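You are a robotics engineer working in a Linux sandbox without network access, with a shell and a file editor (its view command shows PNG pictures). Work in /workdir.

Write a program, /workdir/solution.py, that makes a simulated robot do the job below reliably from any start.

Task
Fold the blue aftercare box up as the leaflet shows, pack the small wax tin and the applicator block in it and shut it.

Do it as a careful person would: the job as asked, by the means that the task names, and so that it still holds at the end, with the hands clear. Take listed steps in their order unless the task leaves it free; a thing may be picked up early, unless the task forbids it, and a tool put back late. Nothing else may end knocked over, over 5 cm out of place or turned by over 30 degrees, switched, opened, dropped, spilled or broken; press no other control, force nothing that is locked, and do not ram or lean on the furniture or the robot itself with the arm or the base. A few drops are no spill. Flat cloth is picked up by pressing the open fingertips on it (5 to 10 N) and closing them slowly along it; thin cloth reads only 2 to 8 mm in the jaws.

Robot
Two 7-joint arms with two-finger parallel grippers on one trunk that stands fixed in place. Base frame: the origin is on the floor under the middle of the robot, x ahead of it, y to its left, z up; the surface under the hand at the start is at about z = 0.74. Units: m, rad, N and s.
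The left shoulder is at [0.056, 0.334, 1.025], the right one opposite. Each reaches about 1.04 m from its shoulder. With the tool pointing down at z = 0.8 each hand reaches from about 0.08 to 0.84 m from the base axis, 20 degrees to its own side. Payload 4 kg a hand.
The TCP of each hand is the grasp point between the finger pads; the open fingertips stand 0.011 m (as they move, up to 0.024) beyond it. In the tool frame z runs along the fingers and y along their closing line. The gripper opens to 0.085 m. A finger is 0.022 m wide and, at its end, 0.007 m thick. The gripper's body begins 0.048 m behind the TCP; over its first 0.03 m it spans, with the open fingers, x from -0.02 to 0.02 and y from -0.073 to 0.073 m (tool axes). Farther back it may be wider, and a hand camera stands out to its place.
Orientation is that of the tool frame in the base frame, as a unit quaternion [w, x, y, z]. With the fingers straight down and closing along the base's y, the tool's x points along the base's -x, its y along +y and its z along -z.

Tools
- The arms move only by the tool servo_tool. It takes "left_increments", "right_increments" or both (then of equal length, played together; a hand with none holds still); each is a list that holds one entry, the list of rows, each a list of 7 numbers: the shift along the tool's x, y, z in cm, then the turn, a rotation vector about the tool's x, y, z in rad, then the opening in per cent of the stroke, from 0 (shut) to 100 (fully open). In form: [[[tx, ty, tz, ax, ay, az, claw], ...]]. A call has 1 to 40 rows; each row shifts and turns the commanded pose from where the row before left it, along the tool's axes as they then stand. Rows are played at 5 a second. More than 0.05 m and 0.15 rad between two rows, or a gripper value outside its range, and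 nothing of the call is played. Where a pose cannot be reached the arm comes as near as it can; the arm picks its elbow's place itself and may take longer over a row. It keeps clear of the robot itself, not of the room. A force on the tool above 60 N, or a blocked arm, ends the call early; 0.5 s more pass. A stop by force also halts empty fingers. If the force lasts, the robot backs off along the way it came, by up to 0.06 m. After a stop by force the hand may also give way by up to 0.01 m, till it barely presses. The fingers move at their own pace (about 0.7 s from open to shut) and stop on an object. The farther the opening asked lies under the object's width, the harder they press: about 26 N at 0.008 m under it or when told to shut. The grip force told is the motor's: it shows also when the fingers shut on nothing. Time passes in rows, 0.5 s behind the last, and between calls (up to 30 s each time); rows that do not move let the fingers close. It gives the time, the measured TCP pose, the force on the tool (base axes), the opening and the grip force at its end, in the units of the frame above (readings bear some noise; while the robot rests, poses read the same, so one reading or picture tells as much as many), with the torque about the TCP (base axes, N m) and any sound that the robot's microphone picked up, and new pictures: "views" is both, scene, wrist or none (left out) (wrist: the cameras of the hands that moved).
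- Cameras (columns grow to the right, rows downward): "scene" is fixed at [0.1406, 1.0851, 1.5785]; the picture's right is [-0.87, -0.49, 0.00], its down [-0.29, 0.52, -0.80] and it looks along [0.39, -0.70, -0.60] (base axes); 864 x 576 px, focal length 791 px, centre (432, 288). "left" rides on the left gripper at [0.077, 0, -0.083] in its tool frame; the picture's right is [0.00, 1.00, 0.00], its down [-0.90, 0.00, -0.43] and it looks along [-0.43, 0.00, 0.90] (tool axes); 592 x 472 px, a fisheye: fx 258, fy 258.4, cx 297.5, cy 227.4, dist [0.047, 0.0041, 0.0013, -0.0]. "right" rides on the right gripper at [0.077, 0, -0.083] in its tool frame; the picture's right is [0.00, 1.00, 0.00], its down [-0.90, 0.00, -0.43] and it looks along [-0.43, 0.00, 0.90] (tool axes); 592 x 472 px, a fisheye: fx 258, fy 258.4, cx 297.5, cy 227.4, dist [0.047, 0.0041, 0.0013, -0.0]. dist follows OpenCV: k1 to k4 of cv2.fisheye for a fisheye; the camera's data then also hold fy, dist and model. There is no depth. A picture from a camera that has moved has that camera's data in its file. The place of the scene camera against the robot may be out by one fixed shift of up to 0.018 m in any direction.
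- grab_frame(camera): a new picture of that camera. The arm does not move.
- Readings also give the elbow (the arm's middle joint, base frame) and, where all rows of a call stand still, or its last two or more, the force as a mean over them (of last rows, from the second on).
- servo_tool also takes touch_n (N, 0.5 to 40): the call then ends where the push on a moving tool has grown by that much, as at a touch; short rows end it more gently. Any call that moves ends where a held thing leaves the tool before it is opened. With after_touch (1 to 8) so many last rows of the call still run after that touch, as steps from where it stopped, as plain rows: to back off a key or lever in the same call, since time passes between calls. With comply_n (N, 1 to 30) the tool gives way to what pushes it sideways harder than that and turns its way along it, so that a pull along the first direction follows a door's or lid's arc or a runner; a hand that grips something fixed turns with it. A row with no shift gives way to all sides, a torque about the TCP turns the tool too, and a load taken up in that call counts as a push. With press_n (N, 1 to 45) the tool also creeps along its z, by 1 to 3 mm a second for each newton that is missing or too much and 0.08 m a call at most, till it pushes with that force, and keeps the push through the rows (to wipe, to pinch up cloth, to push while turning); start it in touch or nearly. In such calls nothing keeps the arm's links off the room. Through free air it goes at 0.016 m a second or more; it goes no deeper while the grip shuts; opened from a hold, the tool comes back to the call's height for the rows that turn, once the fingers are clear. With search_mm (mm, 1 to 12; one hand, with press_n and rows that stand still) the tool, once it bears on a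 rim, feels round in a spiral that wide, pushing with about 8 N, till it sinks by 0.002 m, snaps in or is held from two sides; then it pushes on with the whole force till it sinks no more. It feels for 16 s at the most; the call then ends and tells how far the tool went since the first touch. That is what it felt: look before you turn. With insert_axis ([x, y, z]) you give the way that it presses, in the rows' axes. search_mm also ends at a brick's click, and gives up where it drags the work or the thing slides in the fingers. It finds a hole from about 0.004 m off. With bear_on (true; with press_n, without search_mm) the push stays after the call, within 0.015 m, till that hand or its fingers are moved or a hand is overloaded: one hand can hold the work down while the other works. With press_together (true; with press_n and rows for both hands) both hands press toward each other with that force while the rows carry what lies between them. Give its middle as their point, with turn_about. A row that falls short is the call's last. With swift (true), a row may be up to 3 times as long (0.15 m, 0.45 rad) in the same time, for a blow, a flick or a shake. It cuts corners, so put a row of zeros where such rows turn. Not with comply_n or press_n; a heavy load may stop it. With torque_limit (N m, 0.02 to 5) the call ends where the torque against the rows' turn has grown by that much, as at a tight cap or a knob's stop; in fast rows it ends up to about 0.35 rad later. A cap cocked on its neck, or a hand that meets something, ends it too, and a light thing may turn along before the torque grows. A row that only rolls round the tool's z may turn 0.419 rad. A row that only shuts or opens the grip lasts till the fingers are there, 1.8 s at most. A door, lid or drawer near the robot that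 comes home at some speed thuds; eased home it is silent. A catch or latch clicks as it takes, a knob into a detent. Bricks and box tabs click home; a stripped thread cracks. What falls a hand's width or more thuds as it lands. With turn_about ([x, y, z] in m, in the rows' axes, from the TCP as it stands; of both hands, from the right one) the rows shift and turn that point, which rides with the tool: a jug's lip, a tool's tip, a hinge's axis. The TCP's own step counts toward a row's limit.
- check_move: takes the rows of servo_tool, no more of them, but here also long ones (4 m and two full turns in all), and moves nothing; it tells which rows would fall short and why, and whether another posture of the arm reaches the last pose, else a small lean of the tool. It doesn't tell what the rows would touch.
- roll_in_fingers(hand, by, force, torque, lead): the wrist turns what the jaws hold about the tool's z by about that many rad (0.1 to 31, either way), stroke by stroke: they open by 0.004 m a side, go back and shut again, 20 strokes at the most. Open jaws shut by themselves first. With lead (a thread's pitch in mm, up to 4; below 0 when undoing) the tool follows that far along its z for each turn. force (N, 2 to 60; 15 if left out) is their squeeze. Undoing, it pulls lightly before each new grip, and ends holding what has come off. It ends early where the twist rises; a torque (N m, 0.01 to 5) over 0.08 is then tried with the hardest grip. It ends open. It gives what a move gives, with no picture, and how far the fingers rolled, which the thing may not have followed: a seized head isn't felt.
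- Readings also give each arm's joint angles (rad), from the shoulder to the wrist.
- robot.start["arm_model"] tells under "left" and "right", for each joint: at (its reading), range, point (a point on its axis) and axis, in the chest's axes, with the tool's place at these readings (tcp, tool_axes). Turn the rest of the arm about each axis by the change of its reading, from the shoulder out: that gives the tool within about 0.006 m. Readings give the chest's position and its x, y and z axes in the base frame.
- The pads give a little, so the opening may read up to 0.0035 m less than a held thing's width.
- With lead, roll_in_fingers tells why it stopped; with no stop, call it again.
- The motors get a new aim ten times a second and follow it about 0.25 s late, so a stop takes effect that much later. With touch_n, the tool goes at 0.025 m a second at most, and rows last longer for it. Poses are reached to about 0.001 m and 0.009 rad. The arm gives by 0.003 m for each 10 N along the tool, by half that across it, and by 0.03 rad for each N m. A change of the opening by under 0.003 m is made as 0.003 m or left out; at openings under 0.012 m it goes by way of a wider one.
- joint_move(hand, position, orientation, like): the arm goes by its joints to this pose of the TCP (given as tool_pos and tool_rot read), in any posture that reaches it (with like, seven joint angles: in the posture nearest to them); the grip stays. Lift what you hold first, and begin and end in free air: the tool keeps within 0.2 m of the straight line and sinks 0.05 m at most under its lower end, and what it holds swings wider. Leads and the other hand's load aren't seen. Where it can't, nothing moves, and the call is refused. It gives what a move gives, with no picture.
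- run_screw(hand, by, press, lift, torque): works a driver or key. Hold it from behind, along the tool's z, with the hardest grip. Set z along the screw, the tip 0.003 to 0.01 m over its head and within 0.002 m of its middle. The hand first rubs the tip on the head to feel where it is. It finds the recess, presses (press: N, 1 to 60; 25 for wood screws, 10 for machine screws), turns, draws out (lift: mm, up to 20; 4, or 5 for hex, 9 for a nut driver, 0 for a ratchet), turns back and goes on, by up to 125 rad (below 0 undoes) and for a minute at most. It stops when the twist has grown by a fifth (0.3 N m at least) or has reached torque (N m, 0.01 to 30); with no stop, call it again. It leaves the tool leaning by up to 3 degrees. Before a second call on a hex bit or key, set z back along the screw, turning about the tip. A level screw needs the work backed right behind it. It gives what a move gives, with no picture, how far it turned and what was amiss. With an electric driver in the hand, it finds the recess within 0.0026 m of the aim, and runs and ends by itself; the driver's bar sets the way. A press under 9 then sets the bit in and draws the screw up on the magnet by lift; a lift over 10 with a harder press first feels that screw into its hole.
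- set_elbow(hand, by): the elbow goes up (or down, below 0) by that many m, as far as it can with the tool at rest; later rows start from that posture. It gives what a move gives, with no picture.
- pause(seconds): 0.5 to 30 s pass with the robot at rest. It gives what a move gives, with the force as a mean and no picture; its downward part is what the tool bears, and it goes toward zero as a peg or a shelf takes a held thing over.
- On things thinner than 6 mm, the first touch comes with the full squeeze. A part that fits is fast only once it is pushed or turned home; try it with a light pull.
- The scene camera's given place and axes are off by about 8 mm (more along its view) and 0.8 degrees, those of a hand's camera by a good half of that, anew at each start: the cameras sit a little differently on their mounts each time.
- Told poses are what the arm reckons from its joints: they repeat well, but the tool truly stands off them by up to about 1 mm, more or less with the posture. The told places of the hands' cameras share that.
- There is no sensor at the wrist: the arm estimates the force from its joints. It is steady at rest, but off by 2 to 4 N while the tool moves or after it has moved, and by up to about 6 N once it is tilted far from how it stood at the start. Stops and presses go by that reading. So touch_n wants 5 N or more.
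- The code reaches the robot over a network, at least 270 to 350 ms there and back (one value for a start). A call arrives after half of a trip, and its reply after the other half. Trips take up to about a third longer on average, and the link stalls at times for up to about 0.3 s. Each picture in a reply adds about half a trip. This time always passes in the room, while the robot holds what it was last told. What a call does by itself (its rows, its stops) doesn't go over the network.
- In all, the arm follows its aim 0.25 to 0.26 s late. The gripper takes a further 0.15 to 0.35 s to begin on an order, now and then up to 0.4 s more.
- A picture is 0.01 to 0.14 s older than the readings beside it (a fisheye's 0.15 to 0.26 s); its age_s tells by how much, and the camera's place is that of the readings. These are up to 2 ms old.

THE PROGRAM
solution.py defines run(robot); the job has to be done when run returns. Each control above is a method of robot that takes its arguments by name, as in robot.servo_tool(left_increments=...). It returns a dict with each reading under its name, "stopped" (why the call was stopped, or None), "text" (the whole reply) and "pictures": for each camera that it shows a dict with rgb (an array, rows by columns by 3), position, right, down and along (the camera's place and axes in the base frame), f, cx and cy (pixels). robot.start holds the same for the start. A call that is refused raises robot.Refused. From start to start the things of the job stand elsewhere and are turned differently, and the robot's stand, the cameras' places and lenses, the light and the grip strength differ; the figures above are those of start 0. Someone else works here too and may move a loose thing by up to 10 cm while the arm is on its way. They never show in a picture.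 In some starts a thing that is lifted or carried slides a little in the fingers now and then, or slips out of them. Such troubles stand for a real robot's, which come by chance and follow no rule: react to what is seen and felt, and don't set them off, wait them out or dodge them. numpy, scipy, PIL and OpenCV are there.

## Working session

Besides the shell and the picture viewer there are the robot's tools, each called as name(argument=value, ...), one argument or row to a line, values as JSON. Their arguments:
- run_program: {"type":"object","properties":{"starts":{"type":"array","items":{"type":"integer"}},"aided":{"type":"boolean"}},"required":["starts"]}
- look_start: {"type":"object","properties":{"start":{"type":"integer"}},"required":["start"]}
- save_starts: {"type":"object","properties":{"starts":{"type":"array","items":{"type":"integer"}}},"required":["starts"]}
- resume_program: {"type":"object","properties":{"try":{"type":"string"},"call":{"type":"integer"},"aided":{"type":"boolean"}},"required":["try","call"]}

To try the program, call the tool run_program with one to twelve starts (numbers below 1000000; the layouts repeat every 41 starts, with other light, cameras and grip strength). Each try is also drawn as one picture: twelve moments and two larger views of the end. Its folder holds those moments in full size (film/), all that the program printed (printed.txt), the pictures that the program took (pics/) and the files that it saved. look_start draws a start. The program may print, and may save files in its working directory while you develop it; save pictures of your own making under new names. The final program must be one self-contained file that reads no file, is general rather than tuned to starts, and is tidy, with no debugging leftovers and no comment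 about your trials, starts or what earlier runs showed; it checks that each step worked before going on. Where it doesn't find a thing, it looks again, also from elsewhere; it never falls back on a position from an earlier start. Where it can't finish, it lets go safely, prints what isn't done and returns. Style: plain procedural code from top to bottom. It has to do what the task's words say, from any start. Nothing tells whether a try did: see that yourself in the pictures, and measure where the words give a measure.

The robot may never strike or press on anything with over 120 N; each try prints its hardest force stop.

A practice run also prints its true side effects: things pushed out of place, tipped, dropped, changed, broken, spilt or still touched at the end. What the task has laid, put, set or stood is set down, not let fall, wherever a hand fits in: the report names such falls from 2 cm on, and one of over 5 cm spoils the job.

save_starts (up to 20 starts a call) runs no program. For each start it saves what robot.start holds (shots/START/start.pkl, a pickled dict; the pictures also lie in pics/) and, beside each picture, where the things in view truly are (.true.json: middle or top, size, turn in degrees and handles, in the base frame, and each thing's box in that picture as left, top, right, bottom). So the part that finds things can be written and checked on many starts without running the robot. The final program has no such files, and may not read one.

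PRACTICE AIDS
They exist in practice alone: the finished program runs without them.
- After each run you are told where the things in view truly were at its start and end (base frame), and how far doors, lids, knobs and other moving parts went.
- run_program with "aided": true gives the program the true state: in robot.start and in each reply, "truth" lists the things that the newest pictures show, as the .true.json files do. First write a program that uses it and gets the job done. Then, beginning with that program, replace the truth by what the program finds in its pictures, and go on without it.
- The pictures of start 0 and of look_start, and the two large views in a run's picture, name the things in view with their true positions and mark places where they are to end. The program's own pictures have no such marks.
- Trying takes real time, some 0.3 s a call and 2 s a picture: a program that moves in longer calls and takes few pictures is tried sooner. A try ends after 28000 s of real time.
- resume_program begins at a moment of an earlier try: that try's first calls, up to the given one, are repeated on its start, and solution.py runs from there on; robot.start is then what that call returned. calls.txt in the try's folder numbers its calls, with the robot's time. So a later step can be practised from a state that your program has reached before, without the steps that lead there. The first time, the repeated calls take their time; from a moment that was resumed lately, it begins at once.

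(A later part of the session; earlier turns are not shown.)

run_program(
  starts=[2035,2036,2037,2038,2039,2040,2041,2042,2043,2044,2056,2061],
)

```text
start 2035: the program ran to its end; ended at 836 s after 216 calls; force stops 0; side effects: none; picture: runs/107_start2035/film.png
truly, at the start (base frame, m): blue aftercare box middle [0.497, 0.126, 0.741], turned -11.0 degrees; small wax tin middle [0.715, 0.011, 0.749], turned -25.0 degrees; blue aftercare box inside top [0.497, 0.128, 0.743], turned -11.0 degrees; applicator block middle [0.743, -0.105, 0.749], turned 74.0 degrees; blue aftercare box back wall middle [0.517, 0.231, 0.741], turned to -0.0 degrees (shut 90.0, open 0.0); blue aftercare box left back ear middle [0.417, 0.25, 0.741], turned to 0.0 degrees (shut 90.0, open 0.0); blue aftercare box lid middle [0.537, 0.331, 0.741], turned to 0.0 degrees (shut 90.0, open 0.0); blue aftercare box right back ear middle [0.617, 0.211, 0.741], turned to 0.0 degrees (shut 90.0, open 0.0); blue aftercare box left side middle [0.396, 0.146, 0.741], turned to -0.0 degrees (shut 90.0, open 0.0); blue aftercare box left lid wing middle [0.447, 0.352, 0.741], turned to 0.0 degrees (shut 90.0, open 0.0); blue aftercare box right side middle [0.597, 0.106, 0.741], turned to -0.0 degrees (shut 90.0, open 0.0); blue aftercare box right lid wing middle [0.627, 0.317, 0.741], turned to 0.0 degrees (shut 90.0, open 0.0); blue aftercare box front wall middle [0.476, 0.021, 0.741], turned to -0.0 degrees (shut 90.0, open 0.0); blue aftercare box lid flap middle [0.555, 0.427, 0.741], turned to 0.0 degrees (shut 90.0, open 0.0); blue aftercare box left front ear middle [0.376, 0.04, 0.741], turned to -0.0 degrees (shut 90.0, open 0.0); blue aftercare box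 inner wall middle [0.465, -0.036, 0.741], turned to 0.0 degrees (shut 90.0, open 0.0)
truly, at the end (base frame, m): blue aftercare box inside top [0.506, 0.017, 0.743], turned 8.0 degrees; blue aftercare box wall top middle [0.518, -0.062, 0.793], turned to 87.4 degrees (shut 90.0, open 0.0); blue aftercare box front wall middle [0.518, -0.066, 0.767], turned to 89.4 degrees (shut 90.0, open 0.0); blue aftercare box lid flap middle [0.517, -0.054, 0.769], turned to 86.6 degrees (shut 90.0, open 0.0); blue aftercare box inner wall middle [0.517, -0.058, 0.768], turned to 91.8 degrees (shut 90.0, open 0.0); blue aftercare box lid middle [0.506, 0.022, 0.791], turned to 93.2 degrees (shut 90.0, open 0.0); blue aftercare box left lid wing middle [0.437, 0.009, 0.772], turned to 97.6 degrees (shut 90.0, open 0.0); blue aftercare box right lid wing middle [0.575, 0.03, 0.772], turned to 95.7 degrees (shut 90.0, open 0.0); blue aftercare box left side middle [0.431, 0.004, 0.767], turned to 89.6 degrees (shut 90.0, open 0.0); blue aftercare box right side middle [0.583, 0.026, 0.767], turned to 89.4 degrees (shut 90.0, open 0.0); blue aftercare box back wall middle [0.495, 0.097, 0.767], turned to 87.6 degrees (shut 90.0, open 0.0); scent pot middle [0.92, -0.22, 0.76], turned -99.0 degrees
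truly, parts that move: blue aftercare box back wall turns from 90 (shut) to 0 (open) degrees: -0 at the start, -0.2 to 90.6 on the way, 87.6 at the end; blue aftercare box left back ear turns from 90 (shut) to 0 (open) degrees: 0 at the start, -27.9 to 156.2 on the way, 89.4 at the end; blue aftercare box lid turns from 90 (shut) to 0 (open) degrees: 0 at the start, -0.1 to 93.2 on the way, 93.2 at the end; blue aftercare box right back ear turns from 90 (shut) to 0 (open) degrees: 0 at the start, -23.2 to 157.1 on the way, 89.5 at the end; blue aftercare box left side turns from 90 (shut) to 0 (open) degrees: -0 at the start, -0 to 146.9 on the way, 89.6 at the end; blue aftercare box left lid wing turns from 90 (shut) to 0 (open) degrees: 0 at the start, 0 to 164.9 on the way, 97.6 at the end; blue aftercare box right side turns from 90 (shut) to 0 (open) degrees: -0 at the start, -0 to 144.7 on the way, 89.4 at the end; blue aftercare box right lid wing turns from 90 (shut) to 0 (open) degrees: 0 at the start, -0.1 to 161.5 on the way, 95.7 at the end
The box is folded, packed and shut.

start 2036: the program ran to its end; ended at 766 s after 200 calls; force stops 0; side effects: none; picture: runs/107_start2036/film.png
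truly, at the start (base frame, m): blue aftercare box middle [0.679, 0.252, 0.741], turned 20.0 degrees; small wax tin middle [0.676, -0.077, 0.749], turned 112.0 degrees; blue aftercare box inside top [0.679, 0.254, 0.743], turned 20.0 degrees; applicator block middle [0.769, -0.185, 0.749], turned -123.0 degrees; blue aftercare box left side middle [0.583, 0.217, 0.741], turned to -0.0 degrees (shut 90.0, open 0.0); blue aftercare box left back ear middle [0.547, 0.317, 0.741], turned to 0.0 degrees (shut 90.0, open 0.0); blue aftercare box left front ear middle [0.621, 0.116, 0.741], turned to -0.0 degrees (shut 90.0, open 0.0); blue aftercare box back wall middle [0.642, 0.353, 0.741], turned to -0.0 degrees (shut 90.0, open 0.0); blue aftercare box left lid wing middle [0.52, 0.42, 0.741], turned to 0.0 degrees (shut 90.0, open 0.0); blue aftercare box front wall middle [0.716, 0.152, 0.741], turned to -0.0 degrees (shut 90.0, open 0.0); blue aftercare box lid middle [0.607, 0.449, 0.741], turned to 0.0 degrees (shut 90.0, open 0.0); blue aftercare box wall top middle [0.726, 0.125, 0.741], turned to -0.0 degrees (shut 90.0, open 0.0); blue aftercare box inner wall middle [0.736, 0.098, 0.741], turned to 0.0 degrees (shut 90.0, open 0.0); blue aftercare box right side middle [0.775, 0.288, 0.741], turned to -0.0 degrees (shut 90.0, open 0.0); blue aftercare box right back ear middle [0.738, 0.388, 0.741], turned to 0.0 degrees (shut 90.0, open 0.0); blue aftercare box right front ear middle [0.812, 0.187, 0.741], turned to -0.0 degrees (shut 90.0, open 0.0)
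truly, at the end (base frame, m): blue aftercare box middle [0.546, 0.136, 0.741], turned 1.0 degrees; blue aftercare box inside top [0.546, 0.138, 0.743], turned 1.0 degrees; blue aftercare box wall top middle [0.547, 0.057, 0.793], turned to 87.6 degrees (shut 90.0, open 0.0); blue aftercare box lid flap middle [0.547, 0.066, 0.77], turned to 86.8 degrees (shut 90.0, open 0.0); blue aftercare box front wall middle [0.547, 0.054, 0.767], turned to 89.4 degrees (shut 90.0, open 0.0); blue aftercare box inner wall middle [0.547, 0.061, 0.768], turned to 91.6 degrees (shut 90.0, open 0.0); blue aftercare box lid middle [0.546, 0.143, 0.792], turned to 92.9 degrees (shut 90.0, open 0.0); blue aftercare box right lid wing middle [0.617, 0.141, 0.772], turned to 93.5 degrees (shut 90.0, open 0.0); blue aftercare box left side middle [0.469, 0.135, 0.767], turned to 89.3 degrees (shut 90.0, open 0.0); blue aftercare box right side middle [0.623, 0.137, 0.767], turned to 89.3 degrees (shut 90.0, open 0.0); blue aftercare box back wall middle [0.545, 0.218, 0.767], turned to 87.6 degrees (shut 90.0, open 0.0)
truly, parts that move: blue aftercare box left side turns from 90 (shut) to 0 (open) degrees: -0 at the start, -0.8 to 147 on the way, 89.3 at the end; blue aftercare box left back ear turns from 90 (shut) to 0 (open) degrees: 0 at the start, -28.1 to 159.1 on the way, 89.5 at the end; blue aftercare box left front ear turns from 90 (shut) to 0 (open) degrees: -0 at the start, -28.2 to 159.2 on the way, 89.6 at the end; blue aftercare box back wall turns from 90 (shut) to 0 (open) degrees: -0 at the start, -0.4 to 90.6 on the way, 87.6 at the end; blue aftercare box left lid wing turns from 90 (shut) to 0 (open) degrees: 0 at the start, 0 to 162.4 on the way, 96 at the end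; blue aftercare box front wall turns from 90 (shut) to 0 (open) degrees: -0 at the start, -0 to 90.9 on the way, 89.4 at the end; blue aftercare box lid turns from 90 (shut) to 0 (open) degrees: 0 at the start, -0.6 to 92.9 on the way, 92.9 at the end; blue aftercare box wall top turns from 90 (shut) to 0 (open) degrees: -0 at the start, -2.6 to 89.2 on the way, 87.6 at the end
The box is folded, packed and shut.

start 2037: the program ran to its end; ended at 749 s after 189 calls; force stops 0; side effects: none; picture: runs/107_start2037/film.png
truly, at the start (base frame, m): blue aftercare box middle [0.549, 0.133, 0.741], turned -16.0 degrees; small wax tin middle [0.697, -0.123, 0.749], turned -119.0 degrees; blue aftercare box inside top [0.55, 0.135, 0.743], turned -16.0 degrees; applicator block middle [0.721, -0.023, 0.749], turned -125.0 degrees; blue aftercare box left side middle [0.451, 0.161, 0.741], turned to -0.0 degrees (shut 90.0, open 0.0); blue aftercare box inner wall middle [0.504, -0.025, 0.741], turned to 0.0 degrees (shut 90.0, open 0.0); blue aftercare box left back ear middle [0.481, 0.264, 0.741], turned to 0.0 degrees (shut 90.0, open 0.0); blue aftercare box left front ear middle [0.422, 0.058, 0.741], turned to -0.0 degrees (shut 90.0, open 0.0); blue aftercare box wall top middle [0.512, 0.002, 0.741], turned to -0.0 degrees (shut 90.0, open 0.0); blue aftercare box front wall middle [0.52, 0.03, 0.741], turned to -0.0 degrees (shut 90.0, open 0.0); blue aftercare box back wall middle [0.579, 0.236, 0.741], turned to -0.0 degrees (shut 90.0, open 0.0); blue aftercare box left lid wing middle [0.52, 0.363, 0.741], turned to 0.0 degrees (shut 90.0, open 0.0); blue aftercare box right front ear middle [0.618, 0.002, 0.741], turned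 to -0.0 degrees (shut 90.0, open 0.0); blue aftercare box right side middle [0.648, 0.105, 0.741], turned to -0.0 degrees (shut 90.0, open 0.0); blue aftercare box lid middle [0.607, 0.335, 0.741], turned to 0.0 degrees (shut 90.0, open 0.0); blue aftercare box right back ear middle [0.677, 0.208, 0.741], turned to 0.0 degrees (shut 90.0, open 0.0)
truly, at the end (base frame, m): blue aftercare box inside top [0.512, 0.043, 0.743], turned -4.0 degrees; blue aftercare box wall top middle [0.506, -0.037, 0.793], turned to 86.7 degrees (shut 90.0, open 0.0); blue aftercare box front wall middle [0.506, -0.04, 0.767], turned to 89.4 degrees (shut 90.0, open 0.0); blue aftercare box inner wall middle [0.506, -0.033, 0.768], turned to 92.5 degrees (shut 90.0, open 0.0); blue aftercare box lid flap middle [0.507, -0.029, 0.767], turned to 85.8 degrees (shut 90.0, open 0.0); blue aftercare box lid middle [0.512, 0.048, 0.79], turned to 94.0 degrees (shut 90.0, open 0.0); blue aftercare box right lid wing middle [0.582, 0.04, 0.771], turned to 95.4 degrees (shut 90.0, open 0.0); blue aftercare box left lid wing middle [0.443, 0.051, 0.771], turned to 96.5 degrees (shut 90.0, open 0.0); blue aftercare box right side middle [0.588, 0.035, 0.767], turned to 89.5 degrees (shut 90.0, open 0.0); blue aftercare box left side middle [0.435, 0.047, 0.767], turned to 89.5 degrees (shut 90.0, open 0.0); blue aftercare box back wall middle [0.518, 0.124, 0.767], turned to 87.7 degrees (shut 90.0, open 0.0)
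truly, parts that move: blue aftercare box left side turns from 90 (shut) to 0 (open) degrees: -0 at the start, -0 to 147.1 on the way, 89.5 at the end; blue aftercare box inner wall turns from 90 (shut) to 0 (open) degrees: 0 at the start, -7.5 to 122.7 on the way, 92.5 at the end; blue aftercare box left back ear turns from 90 (shut) to 0 (open) degrees: 0 at the start, -28.7 to 158.2 on the way, 89.6 at the end; blue aftercare box left front ear turns from 90 (shut) to 0 (open) degrees: -0 at the start, -28.8 to 158.4 on the way, 89.6 at the end; blue aftercare box wall top turns from 90 (shut) to 0 (open) degrees: -0 at the start, -1.9 to 88.1 on the way, 86.7 at the end; blue aftercare box front wall turns from 90 (shut) to 0 (open) degrees: -0 at the start, -0 to 91.1 on the way, 89.4 at the end; blue aftercare box back wall turns from 90 (shut) to 0 (open) degrees: -0 at the start, -0.5 to 90.6 on the way, 87.7 at the end; blue aftercare box left lid wing turns from 90 (shut) to 0 (open) degrees: 0 at the start, 0 to 162.9 on the way, 96.5 at the end
The box is folded, packed and shut.

start 2038: the program ran to its end; ended at 742 s after 193 calls; force stops 0; side effects: none; picture: runs/107_start2038/film.png
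truly, at the start (base frame, m): blue aftercare box middle [0.573, 0.044, 0.741], turned -41.0 degrees; small wax tin middle [0.477, -0.257, 0.749], turned 82.0 degrees; blue aftercare box inside top [0.574, 0.045, 0.743], turned -41.0 degrees; applicator block middle [0.67, -0.218, 0.749], turned -150.0 degrees; blue aftercare box left back ear middle [0.565, 0.191, 0.741], turned to 0.0 degrees (shut 90.0, open 0.0); blue aftercare box left side middle [0.495, 0.11, 0.741], turned to -0.0 degrees (shut 90.0, open 0.0); blue aftercare box back wall middle [0.642, 0.125, 0.741], turned to -0.0 degrees (shut 90.0, open 0.0); blue aftercare box left lid wing middle [0.641, 0.265, 0.741], turned to 0.0 degrees (shut 90.0, open 0.0); blue aftercare box left front ear middle [0.425, 0.028, 0.741], turned to -0.0 degrees (shut 90.0, open 0.0); blue aftercare box lid middle [0.709, 0.202, 0.741], turned to 0.0 degrees (shut 90.0, open 0.0); blue aftercare box front wall middle [0.503, -0.038, 0.741], turned to -0.0 degrees (shut 90.0, open 0.0); blue aftercare box right back ear middle [0.719, 0.058, 0.741], turned to 0.0 degrees (shut 90.0, open 0.0); blue aftercare box wall top middle [0.484, -0.06, 0.741], turned to -0.0 degrees (shut 90.0, open 0.0); blue aftercare box right side middle [0.65, -0.023, 0.741], turned to -0.0 degrees (shut 90.0, open 0.0); blue aftercare box inner wall middle [0.465, -0.081, 0.741], turned to 0.0 degrees (shut 90.0, open 0.0); blue aftercare box right lid wing middle [0.78, 0.145, 0.741], turned to 0.0 degrees (shut 90.0, open 0.0)
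truly, at the end (base frame, m): blue aftercare box inside top [0.514, 0.032, 0.743], turned -2.0 degrees; blue aftercare box wall top middle [0.512, -0.049, 0.793], turned to 88.1 degrees (shut 90.0, open 0.0); blue aftercare box front wall middle [0.512, -0.052, 0.767], turned to 89.4 degrees (shut 90.0, open 0.0); blue aftercare box inner wall middle [0.512, -0.045, 0.768], turned to 91.1 degrees (shut 90.0, open 0.0); blue aftercare box lid flap middle [0.512, -0.04, 0.768], turned to 86.0 degrees (shut 90.0, open 0.0); blue aftercare box lid middle [0.514, 0.037, 0.791], turned to 93.8 degrees (shut 90.0, open 0.0); blue aftercare box left lid wing middle [0.444, 0.036, 0.771], turned to 95.8 degrees (shut 90.0, open 0.0); blue aftercare box right lid wing middle [0.584, 0.032, 0.771], turned to 95.2 degrees (shut 90.0, open 0.0); blue aftercare box left side middle [0.437, 0.032, 0.767], turned to 89.5 degrees (shut 90.0, open 0.0); blue aftercare box right side middle [0.591, 0.028, 0.767], turned to 89.5 degrees (shut 90.0, open 0.0); blue aftercare box back wall middle [0.516, 0.113, 0.767], turned to 87.6 degrees (shut 90.0, open 0.0)
truly, parts that move: blue aftercare box left back ear turns from 90 (shut) to 0 (open) degrees: 0 at the start, -27.9 to 157.5 on the way, 89.5 at the end; blue aftercare box left side turns from 90 (shut) to 0 (open) degrees: -0 at the start, -0 to 146.9 on the way, 89.5 at the end; blue aftercare box back wall turns from 90 (shut) to 0 (open) degrees: -0 at the start, -0.6 to 90.6 on the way, 87.6 at the end; blue aftercare box left lid wing turns from 90 (shut) to 0 (open) degrees: 0 at the start, 0 to 162 on the way, 95.8 at the end; blue aftercare box left front ear turns from 90 (shut) to 0 (open) degrees: -0 at the start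, -28 to 159.9 on the way, 89.6 at the end; blue aftercare box lid turns from 90 (shut) to 0 (open) degrees: 0 at the start, 0 to 93.8 on the way, 93.8 at the end; blue aftercare box front wall turns from 90 (shut) to 0 (open) degrees: -0 at the start, -0 to 91 on the way, 89.4 at the end; blue aftercare box right back ear turns from 90 (shut) to 0 (open) degrees: 0 at the start, -26.2 to 157.8 on the way, 89.6 at the end
The box is folded, packed and shut.

start 2039: the program ran to its end; ended at 832 s after 218 calls; force stops 0; side effects: none; picture: runs/107_start2039/film.png
truly, at the start (base frame, m): blue aftercare box middle [0.679, 0.335, 0.741], turned -178.0 degrees; small wax tin middle [0.72, -0.085, 0.749], turned -62.0 degrees; blue aftercare box inside top [0.679, 0.333, 0.743], turned -178.0 degrees; applicator block middle [0.561, -0.094, 0.749], turned 8.0 degrees; blue aftercare box right side middle [0.577, 0.331, 0.741], turned to -0.0 degrees (shut 90.0, open 0.0); blue aftercare box right front ear middle [0.573, 0.438, 0.741], turned to -0.0 degrees (shut 90.0, open 0.0); blue aftercare box right back ear middle [0.582, 0.224, 0.741], turned to 0.0 degrees (shut 90.0, open 0.0); blue aftercare box lid flap middle [0.692, 0.029, 0.741], turned to 0.0 degrees (shut 90.0, open 0.0); blue aftercare box front wall middle [0.675, 0.442, 0.741], turned to -0.0 degrees (shut 90.0, open 0.0); blue aftercare box wall top middle [0.674, 0.471, 0.741], turned to -0.0 degrees (shut 90.0, open 0.0); blue aftercare box right lid wing middle [0.596, 0.119, 0.741], turned to 0.0 degrees (shut 90.0, open 0.0); blue aftercare box inner wall middle [0.672, 0.5, 0.741], turned to 0.0 degrees (shut 90.0, open 0.0); blue aftercare box back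 wall middle [0.683, 0.228, 0.741], turned to -0.0 degrees (shut 90.0, open 0.0); blue aftercare box lid middle [0.688, 0.126, 0.741], turned to 0.0 degrees (shut 90.0, open 0.0); blue aftercare box left side middle [0.781, 0.339, 0.741], turned to -0.0 degrees (shut 90.0, open 0.0); blue aftercare box left front ear middle [0.777, 0.447, 0.741], turned to -0.0 degrees (shut 90.0, open 0.0)
truly, at the end (base frame, m): blue aftercare box inside top [0.517, 0.09, 0.743], turned 167.0 degrees; blue aftercare box wall top middle [0.534, 0.168, 0.793], turned to 85.5 degrees (shut 90.0, open 0.0); blue aftercare box front wall middle [0.535, 0.171, 0.767], turned to 89.5 degrees (shut 90.0, open 0.0); blue aftercare box lid flap middle [0.533, 0.16, 0.769], turned to 86.5 degrees (shut 90.0, open 0.0); blue aftercare box inner wall middle [0.534, 0.164, 0.768], turned to 93.7 degrees (shut 90.0, open 0.0); blue aftercare box lid middle [0.516, 0.085, 0.791], turned to 93.2 degrees (shut 90.0, open 0.0); blue aftercare box right lid wing middle [0.448, 0.103, 0.772], turned to 96.2 degrees (shut 90.0, open 0.0); blue aftercare box left lid wing middle [0.584, 0.072, 0.772], turned to 97.3 degrees (shut 90.0, open 0.0); blue aftercare box right side middle [0.442, 0.108, 0.767], turned to 89.4 degrees (shut 90.0, open 0.0); blue aftercare box left side middle [0.592, 0.075, 0.767], turned to 89.4 degrees (shut 90.0, open 0.0); blue aftercare box back wall middle [0.499, 0.011, 0.767], turned to 87.6 degrees (shut 90.0, open 0.0); leaflet middle [0.937, 0.315, 0.873], turned -75.0 degrees
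truly, parts that move: blue aftercare box right side turns from 90 (shut) to 0 (open) degrees: -0 at the start, -0 to 146.7 on the way, 89.4 at the end; blue aftercare box right front ear turns from 90 (shut) to 0 (open) degrees: -0 at the start, -27.9 to 157.5 on the way, 89.6 at the end; blue aftercare box right back ear turns from 90 (shut) to 0 (open) degrees: 0 at the start, -27.9 to 157.6 on the way, 89.6 at the end; blue aftercare box lid flap turns from 90 (shut) to 0 (open) degrees: 0 at the start, -1.3 to 103.9 on the way, 86.5 at the end; blue aftercare box front wall turns from 90 (shut) to 0 (open) degrees: -0 at the start, -0.1 to 90.9 on the way, 89.5 at the end; blue aftercare box wall top turns from 90 (shut) to 0 (open) degrees: -0 at the start, -2.8 to 86.2 on the way, 85.5 at the end; blue aftercare box right lid wing turns from 90 (shut) to 0 (open) degrees: 0 at the start, 0 to 162.4 on the way, 96.2 at the end; blue aftercare box inner wall turns from 90 (shut) to 0 (open) degrees: 0 at the start, -6.2 to 122.4 on the way, 93.7 at the end
The box is folded, packed and shut.

start 2040: the program ran to its end; ended at 742 s after 191 calls; force stops 0; side effects: none; picture: runs/107_start2040/film.png
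truly, at the start (base frame, m): blue aftercare box middle [0.625, 0.091, 0.741], turned 9.0 degrees; small wax tin middle [0.776, -0.106, 0.749], turned 3.0 degrees; blue aftercare box inside top [0.624, 0.093, 0.743], turned 9.0 degrees; applicator block middle [0.605, -0.168, 0.749], turned -163.0 degrees; blue aftercare box left back ear middle [0.508, 0.181, 0.741], turned to 0.0 degrees (shut 90.0, open 0.0); blue aftercare box left lid wing middle [0.501, 0.287, 0.741], turned to 0.0 degrees (shut 90.0, open 0.0); blue aftercare box back wall middle [0.608, 0.197, 0.741], turned to -0.0 degrees (shut 90.0, open 0.0); blue aftercare box lid middle [0.593, 0.298, 0.741], turned to 0.0 degrees (shut 90.0, open 0.0); blue aftercare box left side middle [0.524, 0.076, 0.741], turned to -0.0 degrees (shut 90.0, open 0.0); blue aftercare box lid flap middle [0.578, 0.394, 0.741], turned to 0.0 degrees (shut 90.0, open 0.0); blue aftercare box right back ear middle [0.709, 0.213, 0.741], turned to 0.0 degrees (shut 90.0, open 0.0); blue aftercare box right lid wing middle [0.683, 0.315, 0.741], turned to 0.0 degrees (shut 90.0, open 0.0); blue aftercare box left front ear middle [0.541, -0.031, 0.741], turned to -0.0 degrees (shut 90.0, open 0.0); blue aftercare box right side middle [0.726, 0.107, 0.741], turned to -0.0 degrees (shut 90.0, open 0.0); blue aftercare box front wall middle [0.641, -0.015, 0.741], turned to -0.0 degrees (shut 90.0, open 0.0); blue aftercare box inner wall middle [0.65, -0.071, 0.741], turned to 0.0 degrees (shut 90.0, open 0.0)
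truly, at the end (base frame, m): blue aftercare box inside top [0.531, 0.079, 0.743], turned 3.0 degrees; blue aftercare box wall top middle [0.535, -0.001, 0.793], turned to 86.9 degrees (shut 90.0, open 0.0); blue aftercare box lid flap middle [0.535, 0.007, 0.77], turned to 86.8 degrees (shut 90.0, open 0.0); blue aftercare box front wall middle [0.535, -0.005, 0.767], turned to 89.4 degrees (shut 90.0, open 0.0); blue aftercare box inner wall middle [0.535, 0.003, 0.768], turned to 92.3 degrees (shut 90.0, open 0.0); blue aftercare box lid middle [0.531, 0.084, 0.792], turned to 93.0 degrees (shut 90.0, open 0.0); blue aftercare box left lid wing middle [0.461, 0.077, 0.772], turned to 95.8 degrees (shut 90.0, open 0.0); blue aftercare box right lid wing middle [0.6, 0.085, 0.772], turned to 97.0 degrees (shut 90.0, open 0.0); blue aftercare box left side middle [0.454, 0.073, 0.767], turned to 89.4 degrees (shut 90.0, open 0.0); blue aftercare box right side middle [0.608, 0.081, 0.767], turned to 89.4 degrees (shut 90.0, open 0.0); blue aftercare box back wall middle [0.526, 0.16, 0.767], turned to 87.6 degrees (shut 90.0, open 0.0)
truly, parts that move: blue aftercare box left back ear turns from 90 (shut) to 0 (open) degrees: 0 at the start, -30.2 to 157.3 on the way, 89.5 at the end; blue aftercare box left lid wing turns from 90 (shut) to 0 (open) degrees: 0 at the start, 0 to 161.7 on the way, 95.8 at the end; blue aftercare box back wall turns from 90 (shut) to 0 (open) degrees: -0 at the start, -0.6 to 90.6 on the way, 87.6 at the end; blue aftercare box lid turns from 90 (shut) to 0 (open) degrees: 0 at the start, 0 to 93 on the way, 93 at the end; blue aftercare box left side turns from 90 (shut) to 0 (open) degrees: -0 at the start, -0 to 147.5 on the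 way, 89.4 at the end; blue aftercare box lid flap turns from 90 (shut) to 0 (open) degrees: 0 at the start, -1.3 to 103.6 on the way, 86.8 at the end; blue aftercare box right back ear turns from 90 (shut) to 0 (open) degrees: 0 at the start, -25.7 to 156.9 on the way, 89.5 at the end; blue aftercare box right lid wing turns from 90 (shut) to 0 (open) degrees: 0 at the start, -0.5 to 163.7 on the way, 97 at the end
The box is folded, packed and shut.

start 2041: the program ran to its end; ended at 742 s after 193 calls; force stops 0; side effects: none; picture: runs/107_start2041/film.png
truly, at the start (base frame, m): blue aftercare box middle [0.597, 0.194, 0.741], turned 32.0 degrees; small wax tin middle [0.53, -0.14, 0.749], turned 176.0 degrees; blue aftercare box inside top [0.596, 0.196, 0.743], turned 32.0 degrees; applicator block middle [0.682, -0.153, 0.749], turned -171.0 degrees; blue aftercare box left back ear middle [0.454, 0.232, 0.741], turned to 0.0 degrees (shut 90.0, open 0.0); blue aftercare box back wall middle [0.541, 0.286, 0.741], turned to -0.0 degrees (shut 90.0, open 0.0); blue aftercare box left side middle [0.51, 0.141, 0.741], turned to -0.0 degrees (shut 90.0, open 0.0); blue aftercare box left lid wing middle [0.408, 0.327, 0.741], turned to 0.0 degrees (shut 90.0, open 0.0); blue aftercare box left front ear middle [0.567, 0.049, 0.741], turned to -0.0 degrees (shut 90.0, open 0.0); blue aftercare box lid middle [0.487, 0.372, 0.741], turned to 0.0 degrees (shut 90.0, open 0.0); blue aftercare box right back ear middle [0.628, 0.339, 0.741], turned to 0.0 degrees (shut 90.0, open 0.0); blue aftercare box right side middle [0.684, 0.248, 0.741], turned to -0.0 degrees (shut 90.0, open 0.0); blue aftercare box front wall middle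 [0.654, 0.103, 0.741], turned to -0.0 degrees (shut 90.0, open 0.0); blue aftercare box inner wall middle [0.684, 0.054, 0.741], turned to 0.0 degrees (shut 90.0, open 0.0); blue aftercare box right lid wing middle [0.564, 0.423, 0.741], turned to 0.0 degrees (shut 90.0, open 0.0); blue aftercare box wall top middle [0.669, 0.078, 0.741], turned to -0.0 degrees (shut 90.0, open 0.0)
truly, at the end (base frame, m): blue aftercare box inside top [0.532, 0.152, 0.743], turned 1.0 degrees; blue aftercare box wall top middle [0.533, 0.072, 0.793], turned to 87.6 degrees (shut 90.0, open 0.0); blue aftercare box lid flap middle [0.533, 0.08, 0.77], turned to 86.8 degrees (shut 90.0, open 0.0); blue aftercare box front wall middle [0.533, 0.069, 0.767], turned to 89.4 degrees (shut 90.0, open 0.0); blue aftercare box inner wall middle [0.533, 0.076, 0.768], turned to 91.6 degrees (shut 90.0, open 0.0); blue aftercare box lid middle [0.532, 0.158, 0.792], turned to 92.9 degrees (shut 90.0, open 0.0); blue aftercare box left lid wing middle [0.462, 0.154, 0.772], turned to 97.6 degrees (shut 90.0, open 0.0); blue aftercare box right side middle [0.608, 0.152, 0.767], turned to 89.4 degrees (shut 90.0, open 0.0); blue aftercare box left side middle [0.455, 0.149, 0.767], turned to 89.4 degrees (shut 90.0, open 0.0); blue aftercare box left back ear middle [0.482, 0.228, 0.767], turned to 89.4 degrees (shut 90.0, open 0.0); blue aftercare box back wall middle [0.531, 0.233, 0.767], turned to 87.6 degrees (shut 90.0, open 0.0); leaflet middle [0.898, 0.242, 0.873], turned -91.0 degrees
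truly, parts that move: blue aftercare box left back ear turns from 90 (shut) to 0 (open) degrees: 0 at the start, -28.4 to 157.2 on the way, 89.4 at the end; blue aftercare box back wall turns from 90 (shut) to 0 (open) degrees: -0 at the start, -0.4 to 90.5 on the way, 87.6 at the end; blue aftercare box left side turns from 90 (shut) to 0 (open) degrees: -0 at the start, -0 to 147 on the way, 89.4 at the end; blue aftercare box left lid wing turns from 90 (shut) to 0 (open) degrees: 0 at the start, 0 to 164.9 on the way, 97.6 at the end; blue aftercare box left front ear turns from 90 (shut) to 0 (open) degrees: -0 at the start, -28.4 to 158.7 on the way, 89.6 at the end; blue aftercare box lid turns from 90 (shut) to 0 (open) degrees: 0 at the start, 0 to 92.9 on the way, 92.9 at the end; blue aftercare box right back ear turns from 90 (shut) to 0 (open) degrees: 0 at the start, -27.5 to 156.5 on the way, 89.5 at the end; blue aftercare box right side turns from 90 (shut) to 0 (open) degrees: -0 at the start, -0 to 146.2 on the way, 89.4 at the end
The box is folded, packed and shut.

start 2042: the program ran to its end; ended at 790 s after 198 calls; force stops 0; side effects: none; picture: runs/107_start2042/film.png
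truly, at the start (base frame, m): blue aftercare box middle [0.556, 0.157, 0.741], turned 14.0 degrees; small wax tin middle [0.667, -0.139, 0.749], turned -68.0 degrees; blue aftercare box inside top [0.555, 0.158, 0.743], turned 14.0 degrees; applicator block middle [0.824, -0.034, 0.749], turned 64.0 degrees; blue aftercare box lid middle [0.505, 0.36, 0.741], turned to 0.0 degrees (shut 90.0, open 0.0); blue aftercare box back wall middle [0.53, 0.261, 0.741], turned to -0.0 degrees (shut 90.0, open 0.0); blue aftercare box right lid wing middle [0.593, 0.385, 0.741], turned to 0.0 degrees (shut 90.0, open 0.0); blue aftercare box right back ear middle [0.629, 0.285, 0.741], turned to 0.0 degrees (shut 90.0, open 0.0); blue aftercare box left lid wing middle [0.415, 0.34, 0.741], turned to 0.0 degrees (shut 90.0, open 0.0); blue aftercare box lid flap middle [0.481, 0.454, 0.741], turned to 0.0 degrees (shut 90.0, open 0.0); blue aftercare box left back ear middle [0.431, 0.235, 0.741], turned to 0.0 degrees (shut 90.0, open 0.0); blue aftercare box right side middle [0.655, 0.182, 0.741], turned to -0.0 degrees (shut 90.0, open 0.0); blue aftercare box left side middle [0.457, 0.132, 0.741], turned to -0.0 degrees (shut 90.0, open 0.0); blue aftercare box front wall middle [0.582, 0.053, 0.741], turned to -0.0 degrees (shut 90.0, open 0.0); blue aftercare box left front ear middle [0.483, 0.027, 0.741], turned to -0.0 degrees (shut 90.0, open 0.0); blue aftercare box right front ear middle [0.681, 0.078, 0.741], turned to -0.0 degrees (shut 90.0, open 0.0)
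truly, at the end (base frame, m): blue aftercare box inside top [0.537, 0.082, 0.743], turned 4.0 degrees; blue aftercare box wall top middle [0.542, 0.002, 0.793], turned to 87.9 degrees (shut 90.0, open 0.0); blue aftercare box lid flap middle [0.542, 0.011, 0.772], turned to 87.5 degrees (shut 90.0, open 0.0); blue aftercare box front wall middle [0.543, -0.001, 0.767], turned to 89.4 degrees (shut 90.0, open 0.0); blue aftercare box inner wall middle [0.542, 0.006, 0.768], turned to 91.3 degrees (shut 90.0, open 0.0); blue aftercare box lid middle [0.537, 0.088, 0.793], turned to 92.2 degrees (shut 90.0, open 0.0); blue aftercare box right lid wing middle [0.607, 0.089, 0.773], turned to 96.2 degrees (shut 90.0, open 0.0); blue aftercare box left lid wing middle [0.467, 0.08, 0.773], turned to 95.2 degrees (shut 90.0, open 0.0); blue aftercare box left side middle [0.461, 0.076, 0.767], turned to 89.2 degrees (shut 90.0, open 0.0); blue aftercare box right side middle [0.614, 0.085, 0.767], turned to 89.2 degrees (shut 90.0, open 0.0); blue aftercare box back wall middle [0.532, 0.163, 0.767], turned to 87.5 degrees (shut 90.0, open 0.0)
truly, parts that move: blue aftercare box lid turns from 90 (shut) to 0 (open) degrees: 0 at the start, 0 to 92.2 on the way, 92.2 at the end; blue aftercare box back wall turns from 90 (shut) to 0 (open) degrees: -0 at the start, -0.5 to 90.6 on the way, 87.5 at the end; blue aftercare box right lid wing turns from 90 (shut) to 0 (open) degrees: 0 at the start, 0 to 162.4 on the way, 96.2 at the end; blue aftercare box right back ear turns from 90 (shut) to 0 (open) degrees: 0 at the start, -26.4 to 156.6 on the way, 89.4 at the end; blue aftercare box left lid wing turns from 90 (shut) to 0 (open) degrees: 0 at the start, -0.2 to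 160.7 on the way, 95.2 at the end; blue aftercare box lid flap turns from 90 (shut) to 0 (open) degrees: 0 at the start, -1.2 to 101 on the way, 87.5 at the end; blue aftercare box left back ear turns from 90 (shut) to 0 (open) degrees: 0 at the start, -27.9 to 158.7 on the way, 89.4 at the end; blue aftercare box right side turns from 90 (shut) to 0 (open) degrees: -0 at the start, -0 to 145.8 on the way, 89.2 at the end
The box is folded, packed and shut.

start 2043: the program ran to its end; ended at 740 s after 185 calls; force stops 0; side effects: none; picture: runs/107_start2043/film.png
truly, at the start (base frame, m): blue aftercare box middle [0.671, 0.13, 0.741], turned -8.0 degrees; small wax tin middle [0.56, -0.155, 0.749], turned 128.0 degrees; blue aftercare box inside top [0.671, 0.132, 0.743], turned -8.0 degrees; applicator block middle [0.66, -0.31, 0.749], turned -73.0 degrees; blue aftercare box left side middle [0.57, 0.144, 0.741], turned to -0.0 degrees (shut 90.0, open 0.0); blue aftercare box left back ear middle [0.585, 0.25, 0.741], turned to 0.0 degrees (shut 90.0, open 0.0); blue aftercare box left front ear middle [0.555, 0.038, 0.741], turned to -0.0 degrees (shut 90.0, open 0.0); blue aftercare box back wall middle [0.686, 0.236, 0.741], turned to -0.0 degrees (shut 90.0, open 0.0); blue aftercare box left lid wing middle [0.61, 0.353, 0.741], turned to 0.0 degrees (shut 90.0, open 0.0); blue aftercare box front wall middle [0.656, 0.024, 0.741], turned to -0.0 degrees (shut 90.0, open 0.0); blue aftercare box inner wall middle [0.648, -0.033, 0.741], turned to 0.0 degrees (shut 90.0, open 0.0); blue aftercare box wall top middle [0.652, -0.005, 0.741], turned to -0.0 degrees (shut 90.0, open 0.0); blue aftercare box lid middle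 [0.7, 0.337, 0.741], turned to 0.0 degrees (shut 90.0, open 0.0); blue aftercare box right side middle [0.772, 0.116, 0.741], turned to -0.0 degrees (shut 90.0, open 0.0); blue aftercare box right back ear middle [0.787, 0.221, 0.741], turned to 0.0 degrees (shut 90.0, open 0.0); blue aftercare box right front ear middle [0.757, 0.009, 0.741], turned to -0.0 degrees (shut 90.0, open 0.0)
truly, at the end (base frame, m): blue aftercare box inside top [0.551, 0.133, 0.743], turned -2.0 degrees; blue aftercare box wall top middle [0.548, 0.053, 0.793], turned to 87.9 degrees (shut 90.0, open 0.0); blue aftercare box front wall middle [0.548, 0.05, 0.767], turned to 89.4 degrees (shut 90.0, open 0.0); blue aftercare box lid flap middle [0.548, 0.062, 0.769], turned to 86.4 degrees (shut 90.0, open 0.0); blue aftercare box inner wall middle [0.548, 0.057, 0.768], turned to 91.3 degrees (shut 90.0, open 0.0); blue aftercare box lid middle [0.551, 0.139, 0.791], turned to 93.3 degrees (shut 90.0, open 0.0); blue aftercare box left lid wing middle [0.481, 0.138, 0.772], turned to 96.2 degrees (shut 90.0, open 0.0); blue aftercare box right lid wing middle [0.622, 0.133, 0.772], turned to 92.9 degrees (shut 90.0, open 0.0); blue aftercare box right side middle [0.628, 0.129, 0.767], turned to 89.4 degrees (shut 90.0, open 0.0); blue aftercare box left side middle [0.474, 0.135, 0.767], turned to 89.4 degrees (shut 90.0, open 0.0); blue aftercare box back wall middle [0.554, 0.214, 0.767], turned to 87.6 degrees (shut 90.0, open 0.0); leaflet middle [0.945, 0.142, 0.873], turned -86.0 degrees
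truly, parts that move: blue aftercare box left side turns from 90 (shut) to 0 (open) degrees: -0 at the start, -0 to 147.3 on the way, 89.4 at the end; blue aftercare box left back ear turns from 90 (shut) to 0 (open) degrees: 0 at the start, -29.3 to 157.5 on the way, 89.5 at the end; blue aftercare box left front ear turns from 90 (shut) to 0 (open) degrees: -0 at the start, -29.4 to 158.9 on the way, 89.6 at the end; blue aftercare box back wall turns from 90 (shut) to 0 (open) degrees: -0 at the start, -0.2 to 90.6 on the way, 87.6 at the end; blue aftercare box left lid wing turns from 90 (shut) to 0 (open) degrees: 0 at the start, 0 to 162.7 on the way, 96.2 at the end; blue aftercare box front wall turns from 90 (shut) to 0 (open) degrees: -0 at the start, -0 to 91 on the way, 89.4 at the end; blue aftercare box inner wall turns from 90 (shut) to 0 (open) degrees: 0 at the start, -7.9 to 123.1 on the way, 91.3 at the end; blue aftercare box wall top turns from 90 (shut) to 0 (open) degrees: -0 at the start, -1.4 to 89.3 on the way, 87.9 at the end
The box is folded, packed and shut.

start 2044: the program ran to its end; ended at 742 s after 193 calls; force stops 0; side effects: none; picture: runs/107_start2044/film.png
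truly, at the start (base frame, m): blue aftercare box middle [0.532, 0.131, 0.741], turned -29.0 degrees; small wax tin middle [0.706, -0.159, 0.749], turned 110.0 degrees; blue aftercare box inside top [0.533, 0.132, 0.743], turned -29.0 degrees; applicator block middle [0.489, -0.188, 0.749], turned -23.0 degrees; blue aftercare box left side middle [0.443, 0.181, 0.741], turned to -0.0 degrees (shut 90.0, open 0.0); blue aftercare box back wall middle [0.585, 0.225, 0.741], turned to -0.0 degrees (shut 90.0, open 0.0); blue aftercare box left back ear middle [0.495, 0.274, 0.741], turned to 0.0 degrees (shut 90.0, open 0.0); blue aftercare box front wall middle [0.48, 0.037, 0.741], turned to -0.0 degrees (shut 90.0, open 0.0); blue aftercare box right side middle [0.621, 0.081, 0.741], turned to -0.0 degrees (shut 90.0, open 0.0); blue aftercare box left front ear middle [0.391, 0.087, 0.741], turned to -0.0 degrees (shut 90.0, open 0.0); blue aftercare box right back ear middle [0.673, 0.174, 0.741], turned to 0.0 degrees (shut 90.0, open 0.0); blue aftercare box wall top middle [0.466, 0.012, 0.741], turned to -0.0 degrees (shut 90.0, open 0.0); blue aftercare box lid middle [0.635, 0.314, 0.741], turned to 0.0 degrees (shut 90.0, open 0.0); blue aftercare box right front ear middle [0.569, -0.013, 0.741], turned to -0.0 degrees (shut 90.0, open 0.0); blue aftercare box inner wall middle [0.452, -0.013, 0.741], turned to 0.0 degrees (shut 90.0, open 0.0); blue aftercare box left lid wing middle [0.556, 0.361, 0.741], turned to 0.0 degrees (shut 90.0, open 0.0)
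truly, at the end (base frame, m): blue aftercare box middle [0.526, 0.12, 0.741], turned -7.0 degrees; blue aftercare box inside top [0.526, 0.122, 0.743], turned -7.0 degrees; blue aftercare box wall top middle [0.516, 0.042, 0.793], turned to 88.1 degrees (shut 90.0, open 0.0); blue aftercare box front wall middle [0.516, 0.039, 0.767], turned to 89.4 degrees (shut 90.0, open 0.0); blue aftercare box lid flap middle [0.517, 0.05, 0.77], turned to 86.6 degrees (shut 90.0, open 0.0); blue aftercare box inner wall middle [0.516, 0.046, 0.768], turned to 91.1 degrees (shut 90.0, open 0.0); blue aftercare box lid middle [0.526, 0.127, 0.791], turned to 93.1 degrees (shut 90.0, open 0.0); blue aftercare box left lid wing middle [0.457, 0.132, 0.772], turned to 96.7 degrees (shut 90.0, open 0.0); blue aftercare box right lid wing middle [0.596, 0.115, 0.772], turned to 95.6 degrees (shut 90.0, open 0.0); blue aftercare box left side middle [0.449, 0.129, 0.767], turned to 89.4 degrees (shut 90.0, open 0.0); blue aftercare box right side middle [0.602, 0.111, 0.767], turned to 89.4 degrees (shut 90.0, open 0.0); blue aftercare box back wall middle [0.536, 0.202, 0.767], turned to 87.6 degrees (shut 90.0, open 0.0); leaflet middle [0.885, 0.257, 0.873], turned -97.0 degrees
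truly, parts that move: blue aftercare box left side turns from 90 (shut) to 0 (open) degrees: -0 at the start, -0 to 148.1 on the way, 89.4 at the end; blue aftercare box back wall turns from 90 (shut) to 0 (open) degrees: -0 at the start, -0.5 to 90.6 on the way, 87.6 at the end; blue aftercare box left back ear turns from 90 (shut) to 0 (open) degrees: 0 at the start, -32.9 to 158 on the way, 89.5 at the end; blue aftercare box front wall turns from 90 (shut) to 0 (open) degrees: -0 at the start, -0 to 91.1 on the way, 89.4 at the end; blue aftercare box right side turns from 90 (shut) to 0 (open) degrees: -0 at the start, -0 to 145.8 on the way, 89.4 at the end; blue aftercare box left front ear turns from 90 (shut) to 0 (open) degrees: -0 at the start, -33 to 157.8 on the way, 89.6 at the end; blue aftercare box right back ear turns from 90 (shut) to 0 (open) degrees: 0 at the start, -26.3 to 156.4 on the way, 89.5 at the end; blue aftercare box wall top turns from 90 (shut) to 0 (open) degrees: -0 at the start, -2.3 to 89.5 on the way, 88.1 at the end
The box is folded, packed and shut.

start 2056: the program ran to its end; ended at 777 s after 205 calls; force stops 0; side effects: none; picture: runs/107_start2056/film.png
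truly, at the start (base frame, m): blue aftercare box middle [0.58, 0.179, 0.741], turned -14.0 degrees; small wax tin middle [0.478, -0.188, 0.749], turned -113.0 degrees; blue aftercare box inside top [0.581, 0.18, 0.743], turned -14.0 degrees; applicator block middle [0.688, -0.17, 0.749], turned -158.0 degrees; blue aftercare box inner wall middle [0.539, 0.019, 0.741], turned to 0.0 degrees (shut 90.0, open 0.0); blue aftercare box wall top middle [0.547, 0.047, 0.741], turned to -0.0 degrees (shut 90.0, open 0.0); blue aftercare box front wall middle [0.554, 0.075, 0.741], turned to -0.0 degrees (shut 90.0, open 0.0); blue aftercare box right front ear middle [0.652, 0.049, 0.741], turned to -0.0 degrees (shut 90.0, open 0.0); blue aftercare box left front ear middle [0.455, 0.1, 0.741], turned to -0.0 degrees (shut 90.0, open 0.0); blue aftercare box left back ear middle [0.508, 0.307, 0.741], turned to 0.0 degrees (shut 90.0, open 0.0); blue aftercare box left side middle [0.481, 0.204, 0.741], turned to -0.0 degrees (shut 90.0, open 0.0); blue aftercare box back wall middle [0.607, 0.283, 0.741], turned to -0.0 degrees (shut 90.0, open 0.0); blue aftercare box left lid wing middle [0.544, 0.407, 0.741], turned to 0.0 degrees (shut 90.0, open 0.0); blue aftercare box lid middle [0.632, 0.381, 0.741], turned to 0.0 degrees (shut 90.0, open 0.0); blue aftercare box right side middle [0.679, 0.153, 0.741], turned to -0.0 degrees (shut 90.0, open 0.0); blue aftercare box right back ear middle [0.705, 0.257, 0.741], turned to 0.0 degrees (shut 90.0, open 0.0)
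truly, at the end (base frame, m): blue aftercare box middle [0.499, 0.047, 0.741], turned 8.0 degrees; blue aftercare box inside top [0.498, 0.048, 0.743], turned 8.0 degrees; blue aftercare box wall top middle [0.51, -0.031, 0.793], turned to 89.1 degrees (shut 90.0, open 0.0); blue aftercare box front wall middle [0.51, -0.034, 0.767], turned to 89.4 degrees (shut 90.0, open 0.0); blue aftercare box lid flap middle [0.509, -0.023, 0.769], turned to 86.3 degrees (shut 90.0, open 0.0); blue aftercare box inner wall middle [0.509, -0.027, 0.767], turned to 90.1 degrees (shut 90.0, open 0.0); blue aftercare box lid middle [0.497, 0.054, 0.791], turned to 93.5 degrees (shut 90.0, open 0.0); blue aftercare box left lid wing middle [0.428, 0.041, 0.771], turned to 94.2 degrees (shut 90.0, open 0.0); blue aftercare box right lid wing middle [0.567, 0.061, 0.771], turned to 96.1 degrees (shut 90.0, open 0.0); blue aftercare box left side middle [0.423, 0.036, 0.767], turned to 89.5 degrees (shut 90.0, open 0.0); blue aftercare box right side middle [0.574, 0.058, 0.767], turned to 89.4 degrees (shut 90.0, open 0.0); blue aftercare box back wall middle [0.486, 0.129, 0.767], turned to 87.6 degrees (shut 90.0, open 0.0); leaflet middle [0.868, 0.18, 0.873], turned -96.0 degrees
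truly, parts that move: blue aftercare box inner wall turns from 90 (shut) to 0 (open) degrees: 0 at the start, -6.8 to 123.8 on the way, 90.1 at the end; blue aftercare box wall top turns from 90 (shut) to 0 (open) degrees: -0 at the start, -2.6 to 90 on the way, 89.1 at the end; blue aftercare box front wall turns from 90 (shut) to 0 (open) degrees: -0 at the start, -0 to 91 on the way, 89.4 at the end; blue aftercare box right front ear turns from 90 (shut) to 0 (open) degrees: -0 at the start, -26.8 to 157.9 on the way, 89.6 at the end; blue aftercare box left front ear turns from 90 (shut) to 0 (open) degrees: -0 at the start, -28.2 to 158.6 on the way, 89.6 at the end; blue aftercare box left back ear turns from 90 (shut) to 0 (open) degrees: 0 at the start, -28.1 to 158.1 on the way, 89.4 at the end; blue aftercare box left side turns from 90 (shut) to 0 (open) degrees: -0 at the start, -0 to 147 on the way, 89.5 at the end; blue aftercare box back wall turns from 90 (shut) to 0 (open) degrees: -0 at the start, -1.1 to 90.6 on the way, 87.6 at the end
The box is folded, packed and shut.

start 2061: the program ran to its end; ended at 878 s after 231 calls; force stops 0; side effects: none; picture: runs/107_start2061/film.png
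truly, at the start (base frame, m): blue aftercare box middle [0.435, 0.533, 0.741], turned 70.0 degrees; small wax tin middle [0.53, 0.323, 0.749], turned -23.0 degrees; blue aftercare box inside top [0.433, 0.534, 0.743], turned 70.0 degrees; applicator block middle [0.749, 0.566, 0.749], turned 104.0 degrees; blue aftercare box left side middle [0.4, 0.437, 0.741], turned to -0.0 degrees (shut 90.0, open 0.0); blue aftercare box left front ear middle [0.501, 0.4, 0.741], turned to -0.0 degrees (shut 90.0, open 0.0); blue aftercare box left back ear middle [0.3, 0.474, 0.741], turned to 0.0 degrees (shut 90.0, open 0.0); blue aftercare box front wall middle [0.536, 0.496, 0.741], turned to -0.0 degrees (shut 90.0, open 0.0); blue aftercare box back wall middle [0.334, 0.57, 0.741], turned to -0.0 degrees (shut 90.0, open 0.0); blue aftercare box wall top middle [0.563, 0.486, 0.741], turned to -0.0 degrees (shut 90.0, open 0.0); blue aftercare box right side middle [0.47, 0.629, 0.741], turned to -0.0 degrees (shut 90.0, open 0.0); blue aftercare box inner wall middle [0.589, 0.476, 0.741], turned to 0.0 degrees (shut 90.0, open 0.0); blue aftercare box right front ear middle [0.571, 0.592, 0.741], turned to -0.0 degrees (shut 90.0, open 0.0); blue aftercare box right back ear middle [0.37, 0.666, 0.741], turned to 0.0 degrees (shut 90.0, open 0.0); blue aftercare box left lid wing middle [0.204, 0.521, 0.741], turned to 0.0 degrees (shut 90.0, open 0.0); blue aftercare box lid middle [0.239, 0.606, 0.741], turned to 0.0 degrees (shut 90.0, open 0.0)
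truly, at the end (base frame, m): blue aftercare box inside top [0.525, 0.233, 0.743], turned 3.0 degrees; blue aftercare box wall top middle [0.53, 0.153, 0.793], turned to 82.4 degrees (shut 90.0, open 0.0); blue aftercare box lid flap middle [0.529, 0.162, 0.77], turned to 86.9 degrees (shut 90.0, open 0.0); blue aftercare box front wall middle [0.53, 0.15, 0.767], turned to 89.5 degrees (shut 90.0, open 0.0); blue aftercare box inner wall middle [0.529, 0.157, 0.768], turned to 96.7 degrees (shut 90.0, open 0.0); blue aftercare box lid middle [0.524, 0.239, 0.792], turned to 92.9 degrees (shut 90.0, open 0.0); blue aftercare box left lid wing middle [0.456, 0.232, 0.772], turned to 98.9 degrees (shut 90.0, open 0.0); blue aftercare box right lid wing middle [0.595, 0.24, 0.772], turned to 94.9 degrees (shut 90.0, open 0.0); blue aftercare box right side middle [0.602, 0.236, 0.767], turned to 89.3 degrees (shut 90.0, open 0.0); blue aftercare box left side middle [0.448, 0.227, 0.767], turned to 89.3 degrees (shut 90.0, open 0.0); blue aftercare box back wall middle [0.52, 0.314, 0.767], turned to 87.6 degrees (shut 90.0, open 0.0)
truly, parts that move: blue aftercare box left side turns from 90 (shut) to 0 (open) degrees: -0 at the start, -0 to 147.9 on the way, 89.3 at the end; blue aftercare box left front ear turns from 90 (shut) to 0 (open) degrees: -0 at the start, -32.2 to 158.5 on the way, 89.6 at the end; blue aftercare box left back ear turns from 90 (shut) to 0 (open) degrees: 0 at the start, -32.1 to 157.2 on the way, 89.5 at the end; blue aftercare box front wall turns from 90 (shut) to 0 (open) degrees: -0 at the start, -0.1 to 91.1 on the way, 89.5 at the end; blue aftercare box back wall turns from 90 (shut) to 0 (open) degrees: -0 at the start, -1.6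 to 90.6 on the way, 87.6 at the end; blue aftercare box wall top turns from 90 (shut) to 0 (open) degrees: -0 at the start, -2.9 to 83.3 on the way, 82.4 at the end; blue aftercare box right side turns from 90 (shut) to 0 (open) degrees: -0 at the start, -0 to 145.7 on the way, 89.3 at the end; blue aftercare box inner wall turns from 90 (shut) to 0 (open) degrees: 0 at the start, -6.4 to 123.9 on the way, 96.7 at the end
The box is folded, packed and shut.
```

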